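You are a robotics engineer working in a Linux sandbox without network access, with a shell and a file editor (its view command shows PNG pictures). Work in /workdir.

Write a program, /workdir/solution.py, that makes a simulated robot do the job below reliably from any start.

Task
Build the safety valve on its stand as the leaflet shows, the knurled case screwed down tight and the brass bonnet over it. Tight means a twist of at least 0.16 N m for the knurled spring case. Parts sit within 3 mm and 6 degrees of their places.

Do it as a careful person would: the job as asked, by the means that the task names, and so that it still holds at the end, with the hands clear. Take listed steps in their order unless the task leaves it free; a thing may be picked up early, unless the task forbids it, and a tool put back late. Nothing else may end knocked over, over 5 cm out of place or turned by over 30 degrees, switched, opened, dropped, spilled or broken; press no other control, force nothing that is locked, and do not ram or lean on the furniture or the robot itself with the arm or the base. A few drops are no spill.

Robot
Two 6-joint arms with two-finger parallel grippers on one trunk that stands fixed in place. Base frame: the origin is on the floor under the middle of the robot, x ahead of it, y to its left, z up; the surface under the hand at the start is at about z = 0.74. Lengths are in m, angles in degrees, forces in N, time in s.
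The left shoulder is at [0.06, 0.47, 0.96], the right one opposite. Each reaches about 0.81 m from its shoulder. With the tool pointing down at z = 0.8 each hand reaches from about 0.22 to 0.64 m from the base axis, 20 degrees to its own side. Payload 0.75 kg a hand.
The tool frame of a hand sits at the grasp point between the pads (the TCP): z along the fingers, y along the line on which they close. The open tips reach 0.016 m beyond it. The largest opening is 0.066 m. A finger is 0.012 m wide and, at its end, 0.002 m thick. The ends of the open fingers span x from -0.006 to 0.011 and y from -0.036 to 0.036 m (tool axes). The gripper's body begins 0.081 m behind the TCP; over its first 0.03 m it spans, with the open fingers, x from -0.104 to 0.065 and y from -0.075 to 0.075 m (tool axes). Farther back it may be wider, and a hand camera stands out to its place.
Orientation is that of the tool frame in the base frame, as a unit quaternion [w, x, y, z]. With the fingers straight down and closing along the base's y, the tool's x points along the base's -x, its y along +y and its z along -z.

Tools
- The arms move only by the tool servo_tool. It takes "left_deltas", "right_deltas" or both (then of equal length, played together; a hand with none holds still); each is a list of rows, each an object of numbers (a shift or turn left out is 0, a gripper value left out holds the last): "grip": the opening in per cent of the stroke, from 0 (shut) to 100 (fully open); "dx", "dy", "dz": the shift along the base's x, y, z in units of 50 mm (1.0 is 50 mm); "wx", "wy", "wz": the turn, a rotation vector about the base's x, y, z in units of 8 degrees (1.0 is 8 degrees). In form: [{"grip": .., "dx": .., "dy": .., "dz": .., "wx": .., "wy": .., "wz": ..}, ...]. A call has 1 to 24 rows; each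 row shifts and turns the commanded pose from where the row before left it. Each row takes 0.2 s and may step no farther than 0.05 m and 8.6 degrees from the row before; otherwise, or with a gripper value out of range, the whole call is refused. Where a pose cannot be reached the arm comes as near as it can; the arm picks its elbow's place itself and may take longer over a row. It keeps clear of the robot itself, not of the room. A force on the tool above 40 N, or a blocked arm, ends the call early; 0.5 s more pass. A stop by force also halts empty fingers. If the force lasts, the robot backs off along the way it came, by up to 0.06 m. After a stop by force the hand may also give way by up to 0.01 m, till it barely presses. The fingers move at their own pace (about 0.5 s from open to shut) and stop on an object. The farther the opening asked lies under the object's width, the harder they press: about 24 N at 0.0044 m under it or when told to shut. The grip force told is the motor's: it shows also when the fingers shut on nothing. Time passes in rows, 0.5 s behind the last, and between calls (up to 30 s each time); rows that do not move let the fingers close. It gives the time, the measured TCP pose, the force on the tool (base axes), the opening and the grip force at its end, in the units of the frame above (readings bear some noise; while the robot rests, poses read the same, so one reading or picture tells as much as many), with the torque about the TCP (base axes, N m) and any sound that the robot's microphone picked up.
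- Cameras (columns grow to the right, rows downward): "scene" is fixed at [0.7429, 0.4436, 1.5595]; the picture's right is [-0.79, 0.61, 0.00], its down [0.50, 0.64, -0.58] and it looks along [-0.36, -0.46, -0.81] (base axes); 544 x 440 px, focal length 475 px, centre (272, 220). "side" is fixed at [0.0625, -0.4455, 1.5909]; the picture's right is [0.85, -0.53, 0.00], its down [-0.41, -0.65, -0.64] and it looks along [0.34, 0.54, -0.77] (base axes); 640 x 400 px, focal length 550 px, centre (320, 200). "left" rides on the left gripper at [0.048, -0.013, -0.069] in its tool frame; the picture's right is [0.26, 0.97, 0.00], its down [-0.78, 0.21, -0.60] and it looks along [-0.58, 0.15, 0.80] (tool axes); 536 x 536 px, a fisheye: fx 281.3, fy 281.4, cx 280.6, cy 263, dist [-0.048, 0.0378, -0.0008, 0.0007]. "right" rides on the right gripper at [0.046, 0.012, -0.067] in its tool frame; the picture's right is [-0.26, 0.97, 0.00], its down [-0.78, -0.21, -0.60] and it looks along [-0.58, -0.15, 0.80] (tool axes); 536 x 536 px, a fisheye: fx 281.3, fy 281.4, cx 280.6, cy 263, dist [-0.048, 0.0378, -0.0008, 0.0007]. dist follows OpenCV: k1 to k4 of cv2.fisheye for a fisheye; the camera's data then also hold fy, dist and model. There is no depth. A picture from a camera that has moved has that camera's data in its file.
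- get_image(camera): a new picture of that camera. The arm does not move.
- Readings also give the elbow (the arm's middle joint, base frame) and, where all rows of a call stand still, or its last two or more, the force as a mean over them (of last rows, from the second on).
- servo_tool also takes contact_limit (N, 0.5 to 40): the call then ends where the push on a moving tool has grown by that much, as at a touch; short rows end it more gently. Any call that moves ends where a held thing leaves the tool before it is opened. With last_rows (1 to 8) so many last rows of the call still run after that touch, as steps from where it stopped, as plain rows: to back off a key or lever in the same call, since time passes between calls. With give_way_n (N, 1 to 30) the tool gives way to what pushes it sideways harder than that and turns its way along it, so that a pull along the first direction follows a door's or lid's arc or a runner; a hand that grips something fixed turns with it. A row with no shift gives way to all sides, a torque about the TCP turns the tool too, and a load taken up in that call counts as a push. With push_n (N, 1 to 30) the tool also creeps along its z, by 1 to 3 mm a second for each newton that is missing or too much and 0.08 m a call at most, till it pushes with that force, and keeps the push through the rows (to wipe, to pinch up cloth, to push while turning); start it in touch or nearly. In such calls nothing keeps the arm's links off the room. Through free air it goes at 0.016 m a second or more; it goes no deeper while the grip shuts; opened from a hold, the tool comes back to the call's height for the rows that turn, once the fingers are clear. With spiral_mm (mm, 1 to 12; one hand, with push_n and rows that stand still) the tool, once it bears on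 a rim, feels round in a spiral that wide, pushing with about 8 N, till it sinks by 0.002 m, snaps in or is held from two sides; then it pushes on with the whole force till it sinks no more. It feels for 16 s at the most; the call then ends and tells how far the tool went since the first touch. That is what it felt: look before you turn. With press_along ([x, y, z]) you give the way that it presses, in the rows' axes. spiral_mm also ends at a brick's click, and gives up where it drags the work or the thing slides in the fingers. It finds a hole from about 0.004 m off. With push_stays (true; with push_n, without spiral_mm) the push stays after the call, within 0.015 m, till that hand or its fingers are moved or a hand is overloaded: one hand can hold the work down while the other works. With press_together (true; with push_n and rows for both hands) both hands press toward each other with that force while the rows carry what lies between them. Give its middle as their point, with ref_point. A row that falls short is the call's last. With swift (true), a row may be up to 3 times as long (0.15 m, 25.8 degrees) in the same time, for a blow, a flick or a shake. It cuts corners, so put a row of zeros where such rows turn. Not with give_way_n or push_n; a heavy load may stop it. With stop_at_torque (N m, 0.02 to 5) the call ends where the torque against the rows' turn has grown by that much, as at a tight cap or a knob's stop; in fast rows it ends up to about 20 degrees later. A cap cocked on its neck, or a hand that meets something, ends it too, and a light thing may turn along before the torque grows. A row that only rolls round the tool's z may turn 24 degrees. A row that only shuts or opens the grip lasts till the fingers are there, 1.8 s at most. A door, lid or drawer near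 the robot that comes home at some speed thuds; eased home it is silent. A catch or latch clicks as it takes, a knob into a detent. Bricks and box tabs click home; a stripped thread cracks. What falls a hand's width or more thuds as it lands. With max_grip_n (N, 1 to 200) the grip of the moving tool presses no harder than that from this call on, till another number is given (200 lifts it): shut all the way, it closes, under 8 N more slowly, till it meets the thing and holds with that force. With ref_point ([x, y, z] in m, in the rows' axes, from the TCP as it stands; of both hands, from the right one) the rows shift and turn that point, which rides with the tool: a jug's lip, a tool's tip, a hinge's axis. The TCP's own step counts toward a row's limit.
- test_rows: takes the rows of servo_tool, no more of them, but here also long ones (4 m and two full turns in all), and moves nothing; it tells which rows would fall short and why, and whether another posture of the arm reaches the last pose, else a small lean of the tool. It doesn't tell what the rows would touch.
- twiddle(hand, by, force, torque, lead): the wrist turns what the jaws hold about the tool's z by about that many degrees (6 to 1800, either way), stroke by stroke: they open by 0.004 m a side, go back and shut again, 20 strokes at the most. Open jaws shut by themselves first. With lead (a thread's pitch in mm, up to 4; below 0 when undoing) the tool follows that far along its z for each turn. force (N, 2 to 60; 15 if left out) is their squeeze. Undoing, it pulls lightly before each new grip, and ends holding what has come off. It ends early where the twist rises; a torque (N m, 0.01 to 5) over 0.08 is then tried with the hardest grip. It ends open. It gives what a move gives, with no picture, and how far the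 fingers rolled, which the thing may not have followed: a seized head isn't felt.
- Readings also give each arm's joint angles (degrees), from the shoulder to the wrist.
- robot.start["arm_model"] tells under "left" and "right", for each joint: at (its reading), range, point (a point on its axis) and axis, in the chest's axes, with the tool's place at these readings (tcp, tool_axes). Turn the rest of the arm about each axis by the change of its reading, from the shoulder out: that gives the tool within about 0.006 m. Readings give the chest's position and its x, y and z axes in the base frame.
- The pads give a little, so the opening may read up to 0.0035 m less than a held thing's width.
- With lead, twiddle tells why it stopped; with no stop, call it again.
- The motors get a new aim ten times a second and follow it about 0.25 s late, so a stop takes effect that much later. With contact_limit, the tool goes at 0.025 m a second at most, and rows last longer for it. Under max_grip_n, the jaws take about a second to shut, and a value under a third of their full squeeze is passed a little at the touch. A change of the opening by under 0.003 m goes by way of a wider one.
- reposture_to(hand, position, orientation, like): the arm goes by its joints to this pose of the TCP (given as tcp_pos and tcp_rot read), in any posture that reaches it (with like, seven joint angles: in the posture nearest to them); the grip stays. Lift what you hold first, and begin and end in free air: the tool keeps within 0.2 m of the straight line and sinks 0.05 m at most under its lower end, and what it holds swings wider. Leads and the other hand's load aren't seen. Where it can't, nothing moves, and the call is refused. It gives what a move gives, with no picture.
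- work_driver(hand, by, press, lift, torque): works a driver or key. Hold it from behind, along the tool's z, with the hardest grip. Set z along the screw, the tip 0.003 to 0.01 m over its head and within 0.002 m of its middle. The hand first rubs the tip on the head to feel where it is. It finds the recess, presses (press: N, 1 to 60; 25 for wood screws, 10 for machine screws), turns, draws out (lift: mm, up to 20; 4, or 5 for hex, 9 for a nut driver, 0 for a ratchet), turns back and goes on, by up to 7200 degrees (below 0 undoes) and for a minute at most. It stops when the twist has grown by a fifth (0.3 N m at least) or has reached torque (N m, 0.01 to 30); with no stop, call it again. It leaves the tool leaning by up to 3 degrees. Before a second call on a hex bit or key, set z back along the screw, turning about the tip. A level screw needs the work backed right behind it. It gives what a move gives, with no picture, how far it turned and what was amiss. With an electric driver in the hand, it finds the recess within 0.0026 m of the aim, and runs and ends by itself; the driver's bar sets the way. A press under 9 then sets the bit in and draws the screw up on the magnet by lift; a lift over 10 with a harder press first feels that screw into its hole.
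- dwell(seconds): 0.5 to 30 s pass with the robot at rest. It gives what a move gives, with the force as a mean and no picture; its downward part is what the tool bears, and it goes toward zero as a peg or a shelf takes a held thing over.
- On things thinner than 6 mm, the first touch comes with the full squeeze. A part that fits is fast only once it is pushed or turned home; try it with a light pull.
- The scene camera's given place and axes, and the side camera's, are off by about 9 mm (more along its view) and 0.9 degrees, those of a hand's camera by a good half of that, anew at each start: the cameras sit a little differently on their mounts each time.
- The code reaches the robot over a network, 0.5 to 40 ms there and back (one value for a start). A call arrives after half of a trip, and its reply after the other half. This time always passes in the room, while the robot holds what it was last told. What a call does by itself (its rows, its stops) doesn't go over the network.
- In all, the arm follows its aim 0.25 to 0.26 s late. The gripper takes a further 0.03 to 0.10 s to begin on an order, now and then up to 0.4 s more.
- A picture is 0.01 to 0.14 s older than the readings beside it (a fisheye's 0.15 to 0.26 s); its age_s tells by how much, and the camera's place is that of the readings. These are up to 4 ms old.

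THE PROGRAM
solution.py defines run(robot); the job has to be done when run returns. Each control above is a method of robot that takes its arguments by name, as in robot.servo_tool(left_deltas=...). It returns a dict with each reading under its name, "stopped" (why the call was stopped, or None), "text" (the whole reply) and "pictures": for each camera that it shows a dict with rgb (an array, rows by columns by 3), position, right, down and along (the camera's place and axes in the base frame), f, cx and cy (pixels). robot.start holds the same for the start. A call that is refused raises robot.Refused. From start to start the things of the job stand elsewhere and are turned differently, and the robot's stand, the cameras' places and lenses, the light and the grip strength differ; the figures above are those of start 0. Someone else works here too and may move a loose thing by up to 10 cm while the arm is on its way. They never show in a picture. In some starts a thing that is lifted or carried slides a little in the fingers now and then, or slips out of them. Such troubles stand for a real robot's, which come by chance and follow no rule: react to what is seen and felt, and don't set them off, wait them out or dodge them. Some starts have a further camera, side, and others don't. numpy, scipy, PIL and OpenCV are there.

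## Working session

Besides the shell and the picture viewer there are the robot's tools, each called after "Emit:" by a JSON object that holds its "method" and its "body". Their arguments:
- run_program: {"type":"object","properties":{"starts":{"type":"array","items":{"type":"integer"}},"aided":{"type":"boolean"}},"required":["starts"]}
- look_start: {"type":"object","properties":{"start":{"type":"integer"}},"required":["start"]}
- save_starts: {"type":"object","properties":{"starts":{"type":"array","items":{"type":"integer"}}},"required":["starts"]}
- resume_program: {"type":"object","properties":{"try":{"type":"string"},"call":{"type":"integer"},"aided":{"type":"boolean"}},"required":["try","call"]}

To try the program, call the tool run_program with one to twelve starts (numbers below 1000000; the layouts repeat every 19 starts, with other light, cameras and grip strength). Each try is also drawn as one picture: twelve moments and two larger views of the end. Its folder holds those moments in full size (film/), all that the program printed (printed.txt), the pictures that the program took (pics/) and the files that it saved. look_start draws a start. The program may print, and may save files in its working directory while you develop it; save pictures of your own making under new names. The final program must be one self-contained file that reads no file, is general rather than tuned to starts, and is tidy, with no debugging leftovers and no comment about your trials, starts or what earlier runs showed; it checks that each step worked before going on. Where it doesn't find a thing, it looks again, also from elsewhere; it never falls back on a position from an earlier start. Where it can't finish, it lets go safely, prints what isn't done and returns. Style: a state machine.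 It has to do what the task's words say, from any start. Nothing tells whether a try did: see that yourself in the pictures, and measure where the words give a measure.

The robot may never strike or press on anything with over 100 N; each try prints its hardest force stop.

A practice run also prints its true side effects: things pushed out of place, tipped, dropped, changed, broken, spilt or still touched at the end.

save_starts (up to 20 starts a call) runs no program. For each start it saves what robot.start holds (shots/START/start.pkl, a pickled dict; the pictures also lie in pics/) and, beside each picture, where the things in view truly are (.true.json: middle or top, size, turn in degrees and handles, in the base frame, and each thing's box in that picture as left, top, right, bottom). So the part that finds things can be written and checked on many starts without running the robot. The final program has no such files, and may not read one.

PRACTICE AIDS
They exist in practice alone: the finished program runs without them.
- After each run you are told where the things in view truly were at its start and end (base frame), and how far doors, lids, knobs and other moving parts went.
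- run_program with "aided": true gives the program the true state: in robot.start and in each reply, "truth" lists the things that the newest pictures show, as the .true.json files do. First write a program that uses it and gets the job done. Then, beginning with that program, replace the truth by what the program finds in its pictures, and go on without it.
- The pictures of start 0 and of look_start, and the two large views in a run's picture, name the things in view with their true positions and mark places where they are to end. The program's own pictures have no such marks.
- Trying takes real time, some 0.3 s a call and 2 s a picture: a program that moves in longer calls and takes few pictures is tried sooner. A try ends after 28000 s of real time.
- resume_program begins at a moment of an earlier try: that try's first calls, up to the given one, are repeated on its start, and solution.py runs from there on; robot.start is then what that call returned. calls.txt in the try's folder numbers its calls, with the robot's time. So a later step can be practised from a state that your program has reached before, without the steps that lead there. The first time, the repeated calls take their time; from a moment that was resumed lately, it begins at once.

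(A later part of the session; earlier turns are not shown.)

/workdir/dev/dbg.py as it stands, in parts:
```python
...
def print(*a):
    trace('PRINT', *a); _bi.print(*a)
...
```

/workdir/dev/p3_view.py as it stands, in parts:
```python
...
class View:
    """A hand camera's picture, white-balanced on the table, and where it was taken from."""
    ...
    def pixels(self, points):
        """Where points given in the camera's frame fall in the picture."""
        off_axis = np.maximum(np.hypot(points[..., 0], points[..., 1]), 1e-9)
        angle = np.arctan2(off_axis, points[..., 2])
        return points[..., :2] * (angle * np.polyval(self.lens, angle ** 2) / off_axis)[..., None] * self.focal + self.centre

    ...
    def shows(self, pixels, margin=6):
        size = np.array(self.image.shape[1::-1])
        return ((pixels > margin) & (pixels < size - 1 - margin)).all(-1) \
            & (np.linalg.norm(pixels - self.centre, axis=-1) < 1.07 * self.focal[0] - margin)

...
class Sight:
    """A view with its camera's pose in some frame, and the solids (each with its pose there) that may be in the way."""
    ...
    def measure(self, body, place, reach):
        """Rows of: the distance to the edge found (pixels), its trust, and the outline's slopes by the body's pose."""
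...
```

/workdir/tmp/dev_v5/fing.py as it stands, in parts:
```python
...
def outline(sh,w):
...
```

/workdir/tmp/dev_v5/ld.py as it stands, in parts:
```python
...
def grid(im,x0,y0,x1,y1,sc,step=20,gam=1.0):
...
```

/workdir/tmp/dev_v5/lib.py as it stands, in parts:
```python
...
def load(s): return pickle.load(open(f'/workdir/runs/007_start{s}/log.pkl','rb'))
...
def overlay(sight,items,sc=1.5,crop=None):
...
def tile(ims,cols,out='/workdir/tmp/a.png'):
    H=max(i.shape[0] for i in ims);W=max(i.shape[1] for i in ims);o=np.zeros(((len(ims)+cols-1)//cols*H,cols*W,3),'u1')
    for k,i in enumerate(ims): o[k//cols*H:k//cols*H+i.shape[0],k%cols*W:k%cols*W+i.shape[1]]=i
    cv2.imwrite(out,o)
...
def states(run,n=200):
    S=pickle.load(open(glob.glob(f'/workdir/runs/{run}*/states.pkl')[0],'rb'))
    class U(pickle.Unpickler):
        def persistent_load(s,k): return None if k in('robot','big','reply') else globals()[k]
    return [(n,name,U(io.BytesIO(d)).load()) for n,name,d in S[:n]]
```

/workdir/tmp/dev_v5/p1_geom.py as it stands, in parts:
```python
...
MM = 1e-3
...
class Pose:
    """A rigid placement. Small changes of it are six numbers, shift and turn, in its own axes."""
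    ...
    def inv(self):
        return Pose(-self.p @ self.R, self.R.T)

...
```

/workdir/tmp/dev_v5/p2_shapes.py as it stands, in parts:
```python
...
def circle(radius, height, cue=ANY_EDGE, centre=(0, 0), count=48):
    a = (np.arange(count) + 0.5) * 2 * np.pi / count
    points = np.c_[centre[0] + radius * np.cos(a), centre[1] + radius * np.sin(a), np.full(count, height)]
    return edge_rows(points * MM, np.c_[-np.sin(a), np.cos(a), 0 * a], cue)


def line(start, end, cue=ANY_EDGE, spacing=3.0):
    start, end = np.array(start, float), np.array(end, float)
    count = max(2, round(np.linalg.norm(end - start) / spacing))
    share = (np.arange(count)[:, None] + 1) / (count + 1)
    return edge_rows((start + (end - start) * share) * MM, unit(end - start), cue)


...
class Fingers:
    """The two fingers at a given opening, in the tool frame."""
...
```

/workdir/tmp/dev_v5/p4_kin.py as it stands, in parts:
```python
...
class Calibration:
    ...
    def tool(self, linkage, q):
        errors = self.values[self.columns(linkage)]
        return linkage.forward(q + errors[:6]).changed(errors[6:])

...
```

```bash
cd /workdir; cat > tmp/h.py <<'EOF'
exec(open('/workdir/dev/lib.py').read())
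def holdsight(run,name_,idx=0,state=('carry','put_aside')):
    st,L=pickle.load(open(f'runs/{run}/log.pkl','rb'))
    n,name,d=[s for s in states(run) if s[1] in state and s[2]['part'].name==name_][idx]
    arm=d['arm'];part,hold=d['load'][0]
    k=max(i for i in range(n) if L[i][0]=='get_image')
    v=View(L[k][2]['pictures'][arm.side],arm.opening)
    return Sight(v,arm.tool@arm.mount,[(v.fingers,arm.tool)]),arm,part,hold
if __name__=='__main__':
  ims=[]
  for run in ('025_start44','025_start43','022_start14','022_start8'):
    s,arm,part,hold=holdsight(run,'spindle')
    print(run,arm.side,arm.mount.p*1e3,hold.p*1e3,hold.axis,len(s.measure(part,arm.tool@hold,4)))
    v=s.view
    im=overlay(s,[(part,arm.tool@hold)],2.2)
    s2=Sight(v,s.camera); pl=s.to_camera@arm.tool@hold
    for u in v.pixels(pl(part.outline(pl.inv.p)[:,:3])): cv2.circle(im,tuple(((u+.5)*2.2).astype(int)),2,(0,255,255),1)
    ims.append(im[250:900,400:900])
  tile(ims,4)
EOF
python3 tmp/h.py
```

```text
025_start44 right [ 37.34  12.5  -66.27] [3.37 0.   5.05] [-0.01  0.   -1.  ] 0
025_start43 left [ 42.61 -18.1  -56.83] [1.22 0.24 4.77] [-0.17 -0.01 -0.98] 27
022_start14 right [ 46.35   9.48 -72.42] [ 1.88 -0.47  6.58] [ 0.01  0.01 -1.  ] 40
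022_start8 right [ 50.31  11.11 -68.63] [3.09 0.01 5.65] [-0.01  0.   -1.  ] 49
```

View /workdir/tmp/a.png

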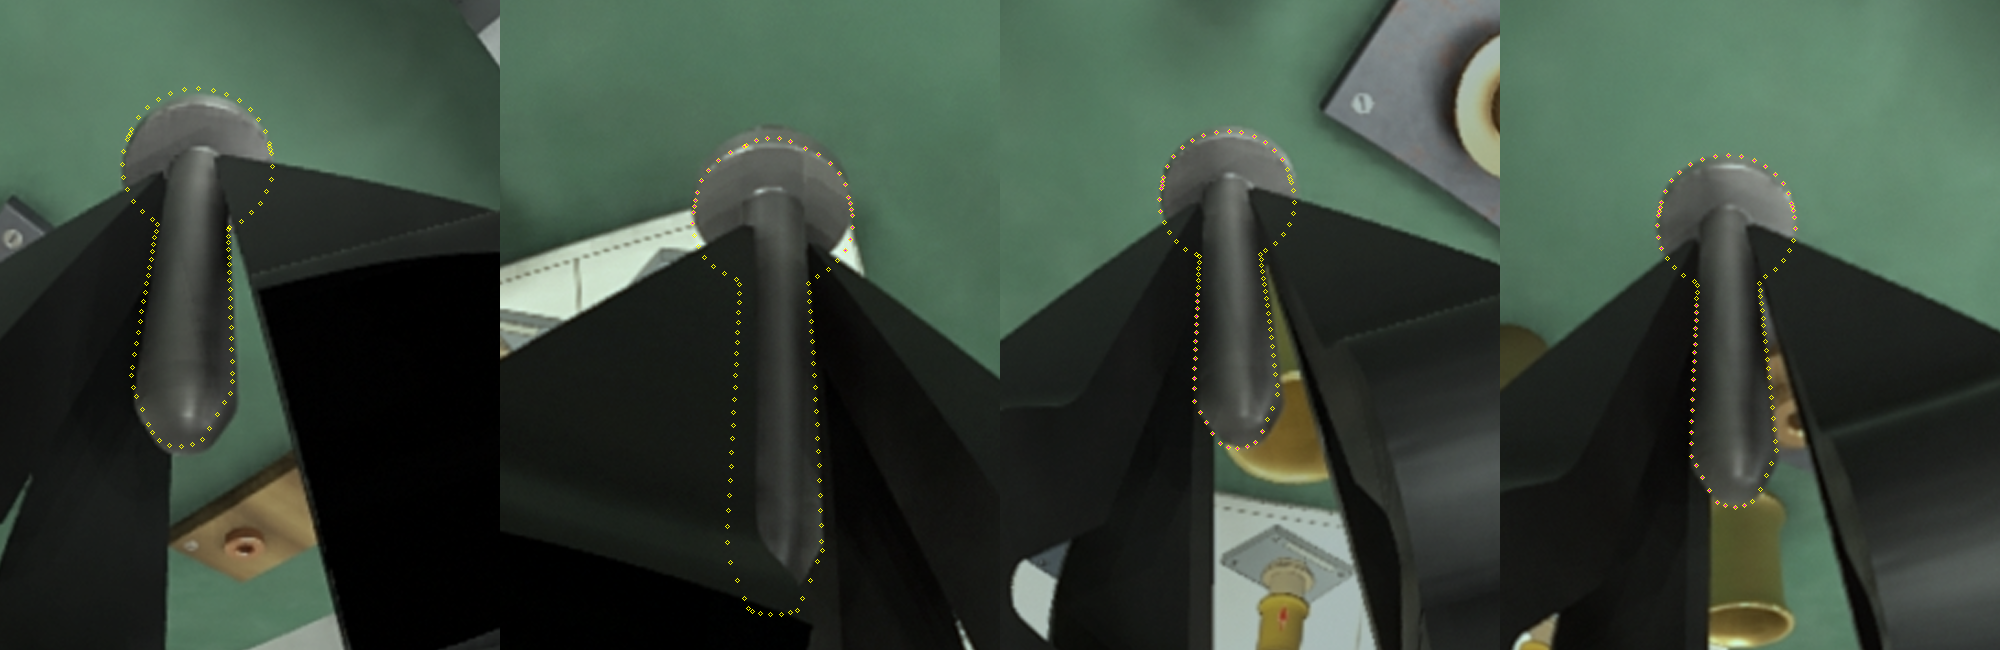

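```bash
cd /workdir; cat > tmp/carve.py <<'EOF'
exec(open('/workdir/dev/lib.py').read())
data=[]
for f in sorted(glob.glob('runs/02[0-35]_*/log.pkl')):
    run=f.split('/')[1]
    st,L=pickle.load(open(f,'rb'));S=states(run,8)
    arms={a.side:a for a in S[-1][2]['arms']}
    last={}
    for n,kw,r in L:
        if n=='get_image':
            side=kw['camera'];w=last[side+'_gripper_width']
            v=View(r['pictures'][side],w);im=cv2.GaussianBlur(v.image,(0,0),1)
            free=((im[...,1]>0.22)&(im[...,1]>1.22*im[...,0]))|(im.max(-1)>0.5)
            v.image=v.image[...,:1].astype('f2')[:,:,0]*0 if False else v.image[:,:,:1].astype('u1')
            data.append((run,side,w,arms[side].mount,dict(focal=v.focal,centre=v.centre,lens=v.lens),np.packbits(free)))
        else: last=r
pickle.dump([(a,b,c,(m.p,m.R),e,f) for a,b,c,m,e,f in data],open('tmp/carve.pkl','wb'))
print(len(data))
M={(d[0],d[1]):d[3].p*1e3 for d in data}
A=np.array([m*[1,np.sign(m[1]),1] for m in M.values()]);print(A.min(0),A.max(0),A.mean(0),A.std(0))
EOF
time python3 tmp/carve.py
cat > tmp/carve2.py <<'EOF'
exec(open('/workdir/dev/lib.py').read())
data=pickle.load(open('tmp/carve.pkl','rb'))
# union of free masks per (run, side, opening bucket)
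G={}
for run,side,w,m,cam,f in data:
    k=(run,side,round(w/0.0012));f=np.unpackbits(f).reshape(536,536)
    if k in G: G[k][3]=G[k][3]+f;G[k][4]+=1
    else: G[k]=[w,Pose(*m),cam,f.astype(int),1]
print(len(G))
xs=np.arange(-36,42,1.);ys=np.arange(-8,48,1.);zs=np.array([10,0,-10,-20,-26,-32,-38,-44,-50,-56,-62,-68.])
P=grid(zs,ys,xs)[:,::-1]*MM
cnt=np.zeros(len(P));seen=np.zeros(len(P))
v=View.__new__(View);v.image=np.zeros((536,536,3))
out=[]
for k,(w,m,cam,f,n) in G.items():
    v.__dict__.update(cam);free=cv2.erode((f>=max(1,0.15*n)).astype('u1'),np.ones((3,3)))
    out.append((k,w,(m.p,m.R),cam,np.packbits(free),n))
    for s in (1,-1):
        Q=m.inv((P+[0,w/2,0])*[1,s,1]);u=v.pixels(Q);ok=v.shows(u)&(Q[:,2]>0.002)
        ui=np.round(u[ok]).astype(int);cnt[ok]+=free[ui[:,1],ui[:,0]];seen[ok]+=1
pickle.dump(out,open('tmp/carve_g.pkl','wb'))
cnt=cnt.reshape(len(zs),len(ys),len(xs));seen=seen.reshape(cnt.shape)
F=Fingers(0);ims=[]
for i,z in enumerate(zs):
    im=np.zeros((len(ys),len(xs),3),'u1');im[:]=(40,120,40);im[cnt[i]<=4]=(0,160,255);im[cnt[i]<=1]=(0,0,0);im[seen[i]<5]=(128,128,128)
    im=cv2.resize(im,None,fx=5,fy=5,interpolation=0)
    for pl in F.PIECES:
        ins=((grid([z],np.arange(-8.5,47.5,.2),np.arange(-36.5,41.5,.2))[:,::-1]*MM)@pl[:,:3].T+pl[:,3]).max(1).reshape(im.shape[:2])<=1e-9
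        im[ins&~cv2.erode(ins.astype('u1'),np.ones((3,3))).astype(bool)]=(255,0,255)
    for x in range(-30,41,10): cv2.putText(im,str(x),(int((x+36.5)*5)-8,275),0,.35,(255,255,255));cv2.line(im,(int((x+36.5)*5),0),(int((x+36.5)*5),6),(255,255,255))
    for y in range(0,41,10): cv2.putText(im,'-'+str(y),(0,int((y+8.5)*5)+3),0,.35,(255,255,255))
    cv2.putText(im,f'z={z}',(160,22),0,.5,(255,255,255));ims.append(im)
tile(ims,4)
EOF
time python3 tmp/carve2.py
```

```text
1282
[ 36.17   4.92 -81.04] [ 58.48  19.39 -51.5 ] [ 46.83  12.9  -69.16] [4.91 3.35 6.53]
264
real	0m26.120s
user	0m25.289s
sys	0m0.579s

real	0m5.323s
user	0m5.097s
sys	0m0.758s
```

View /workdir/tmp/a.png

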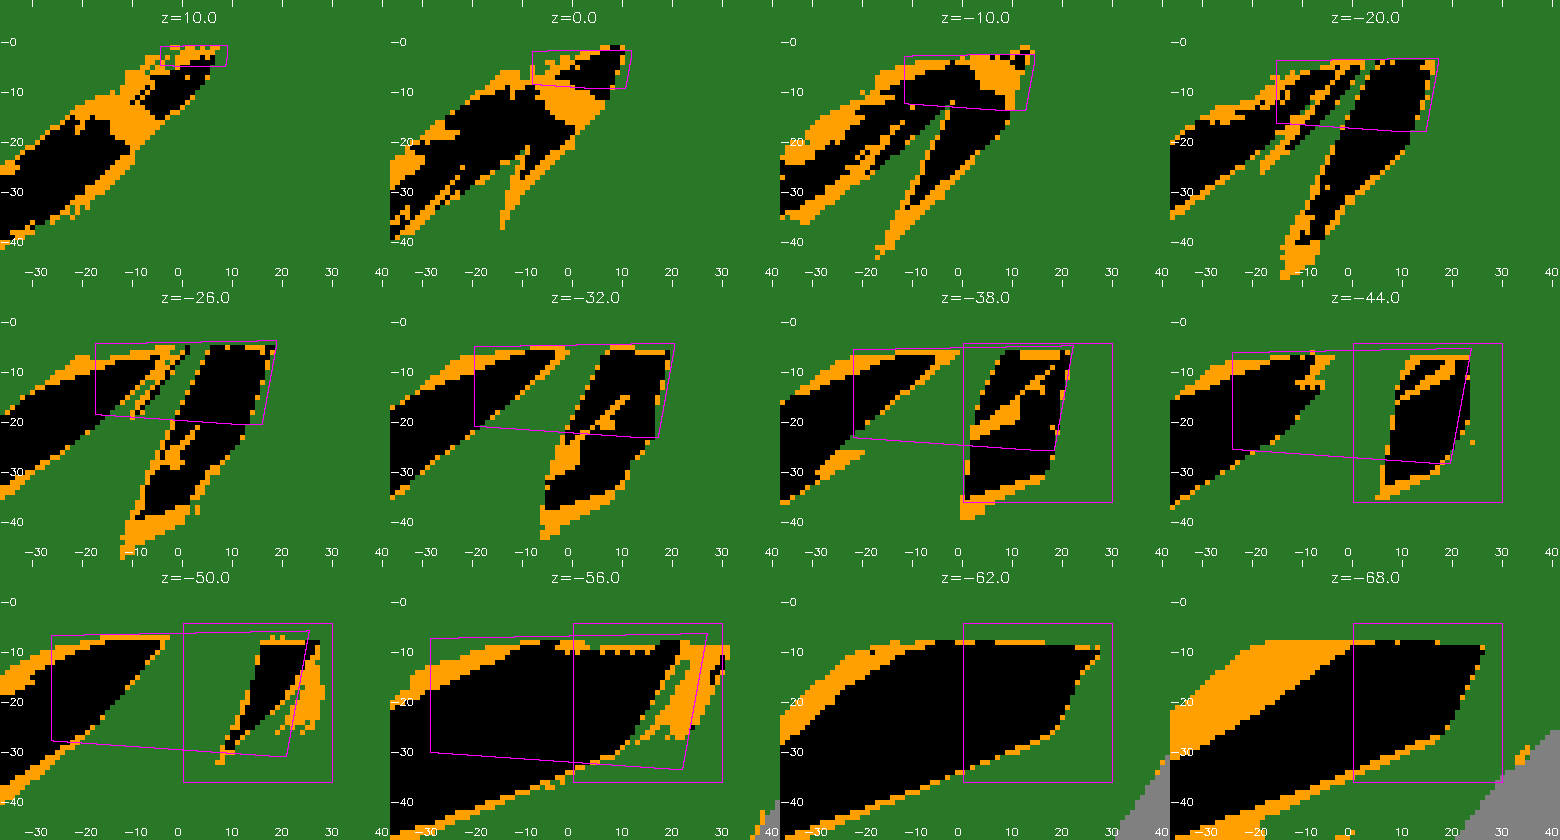

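```bash
cd /workdir; ls; wc -l dev/p*.py; cat dev/build.sh
```

```text
dev
pics
runs
shots
solution.py
start0
tmp
  112 dev/p1_geom.py
  233 dev/p2_shapes.py
  184 dev/p3_view.py
  101 dev/p4_kin.py
  177 dev/p5_find.py
  153 dev/p6_arm.py
  286 dev/p7_plan.py
  154 dev/p8_look.py
  417 dev/p9_job.py
   11 dev/plot.py
 1828 total
#!/bin/sh
# usage: dev/build.sh [extra files appended after the modules]; with no extras, the #D lines are stripped
cd /workdir
if [ $# -eq 0 ]; then cat dev/p[0-9]*.py | grep -v '#D$' > solution.py; else cat dev/p[0-9]*.py "$@" > solution.py; fi
python3 -m py_compile solution.py; rm -rf __pycache__; wc -l solution.py
```

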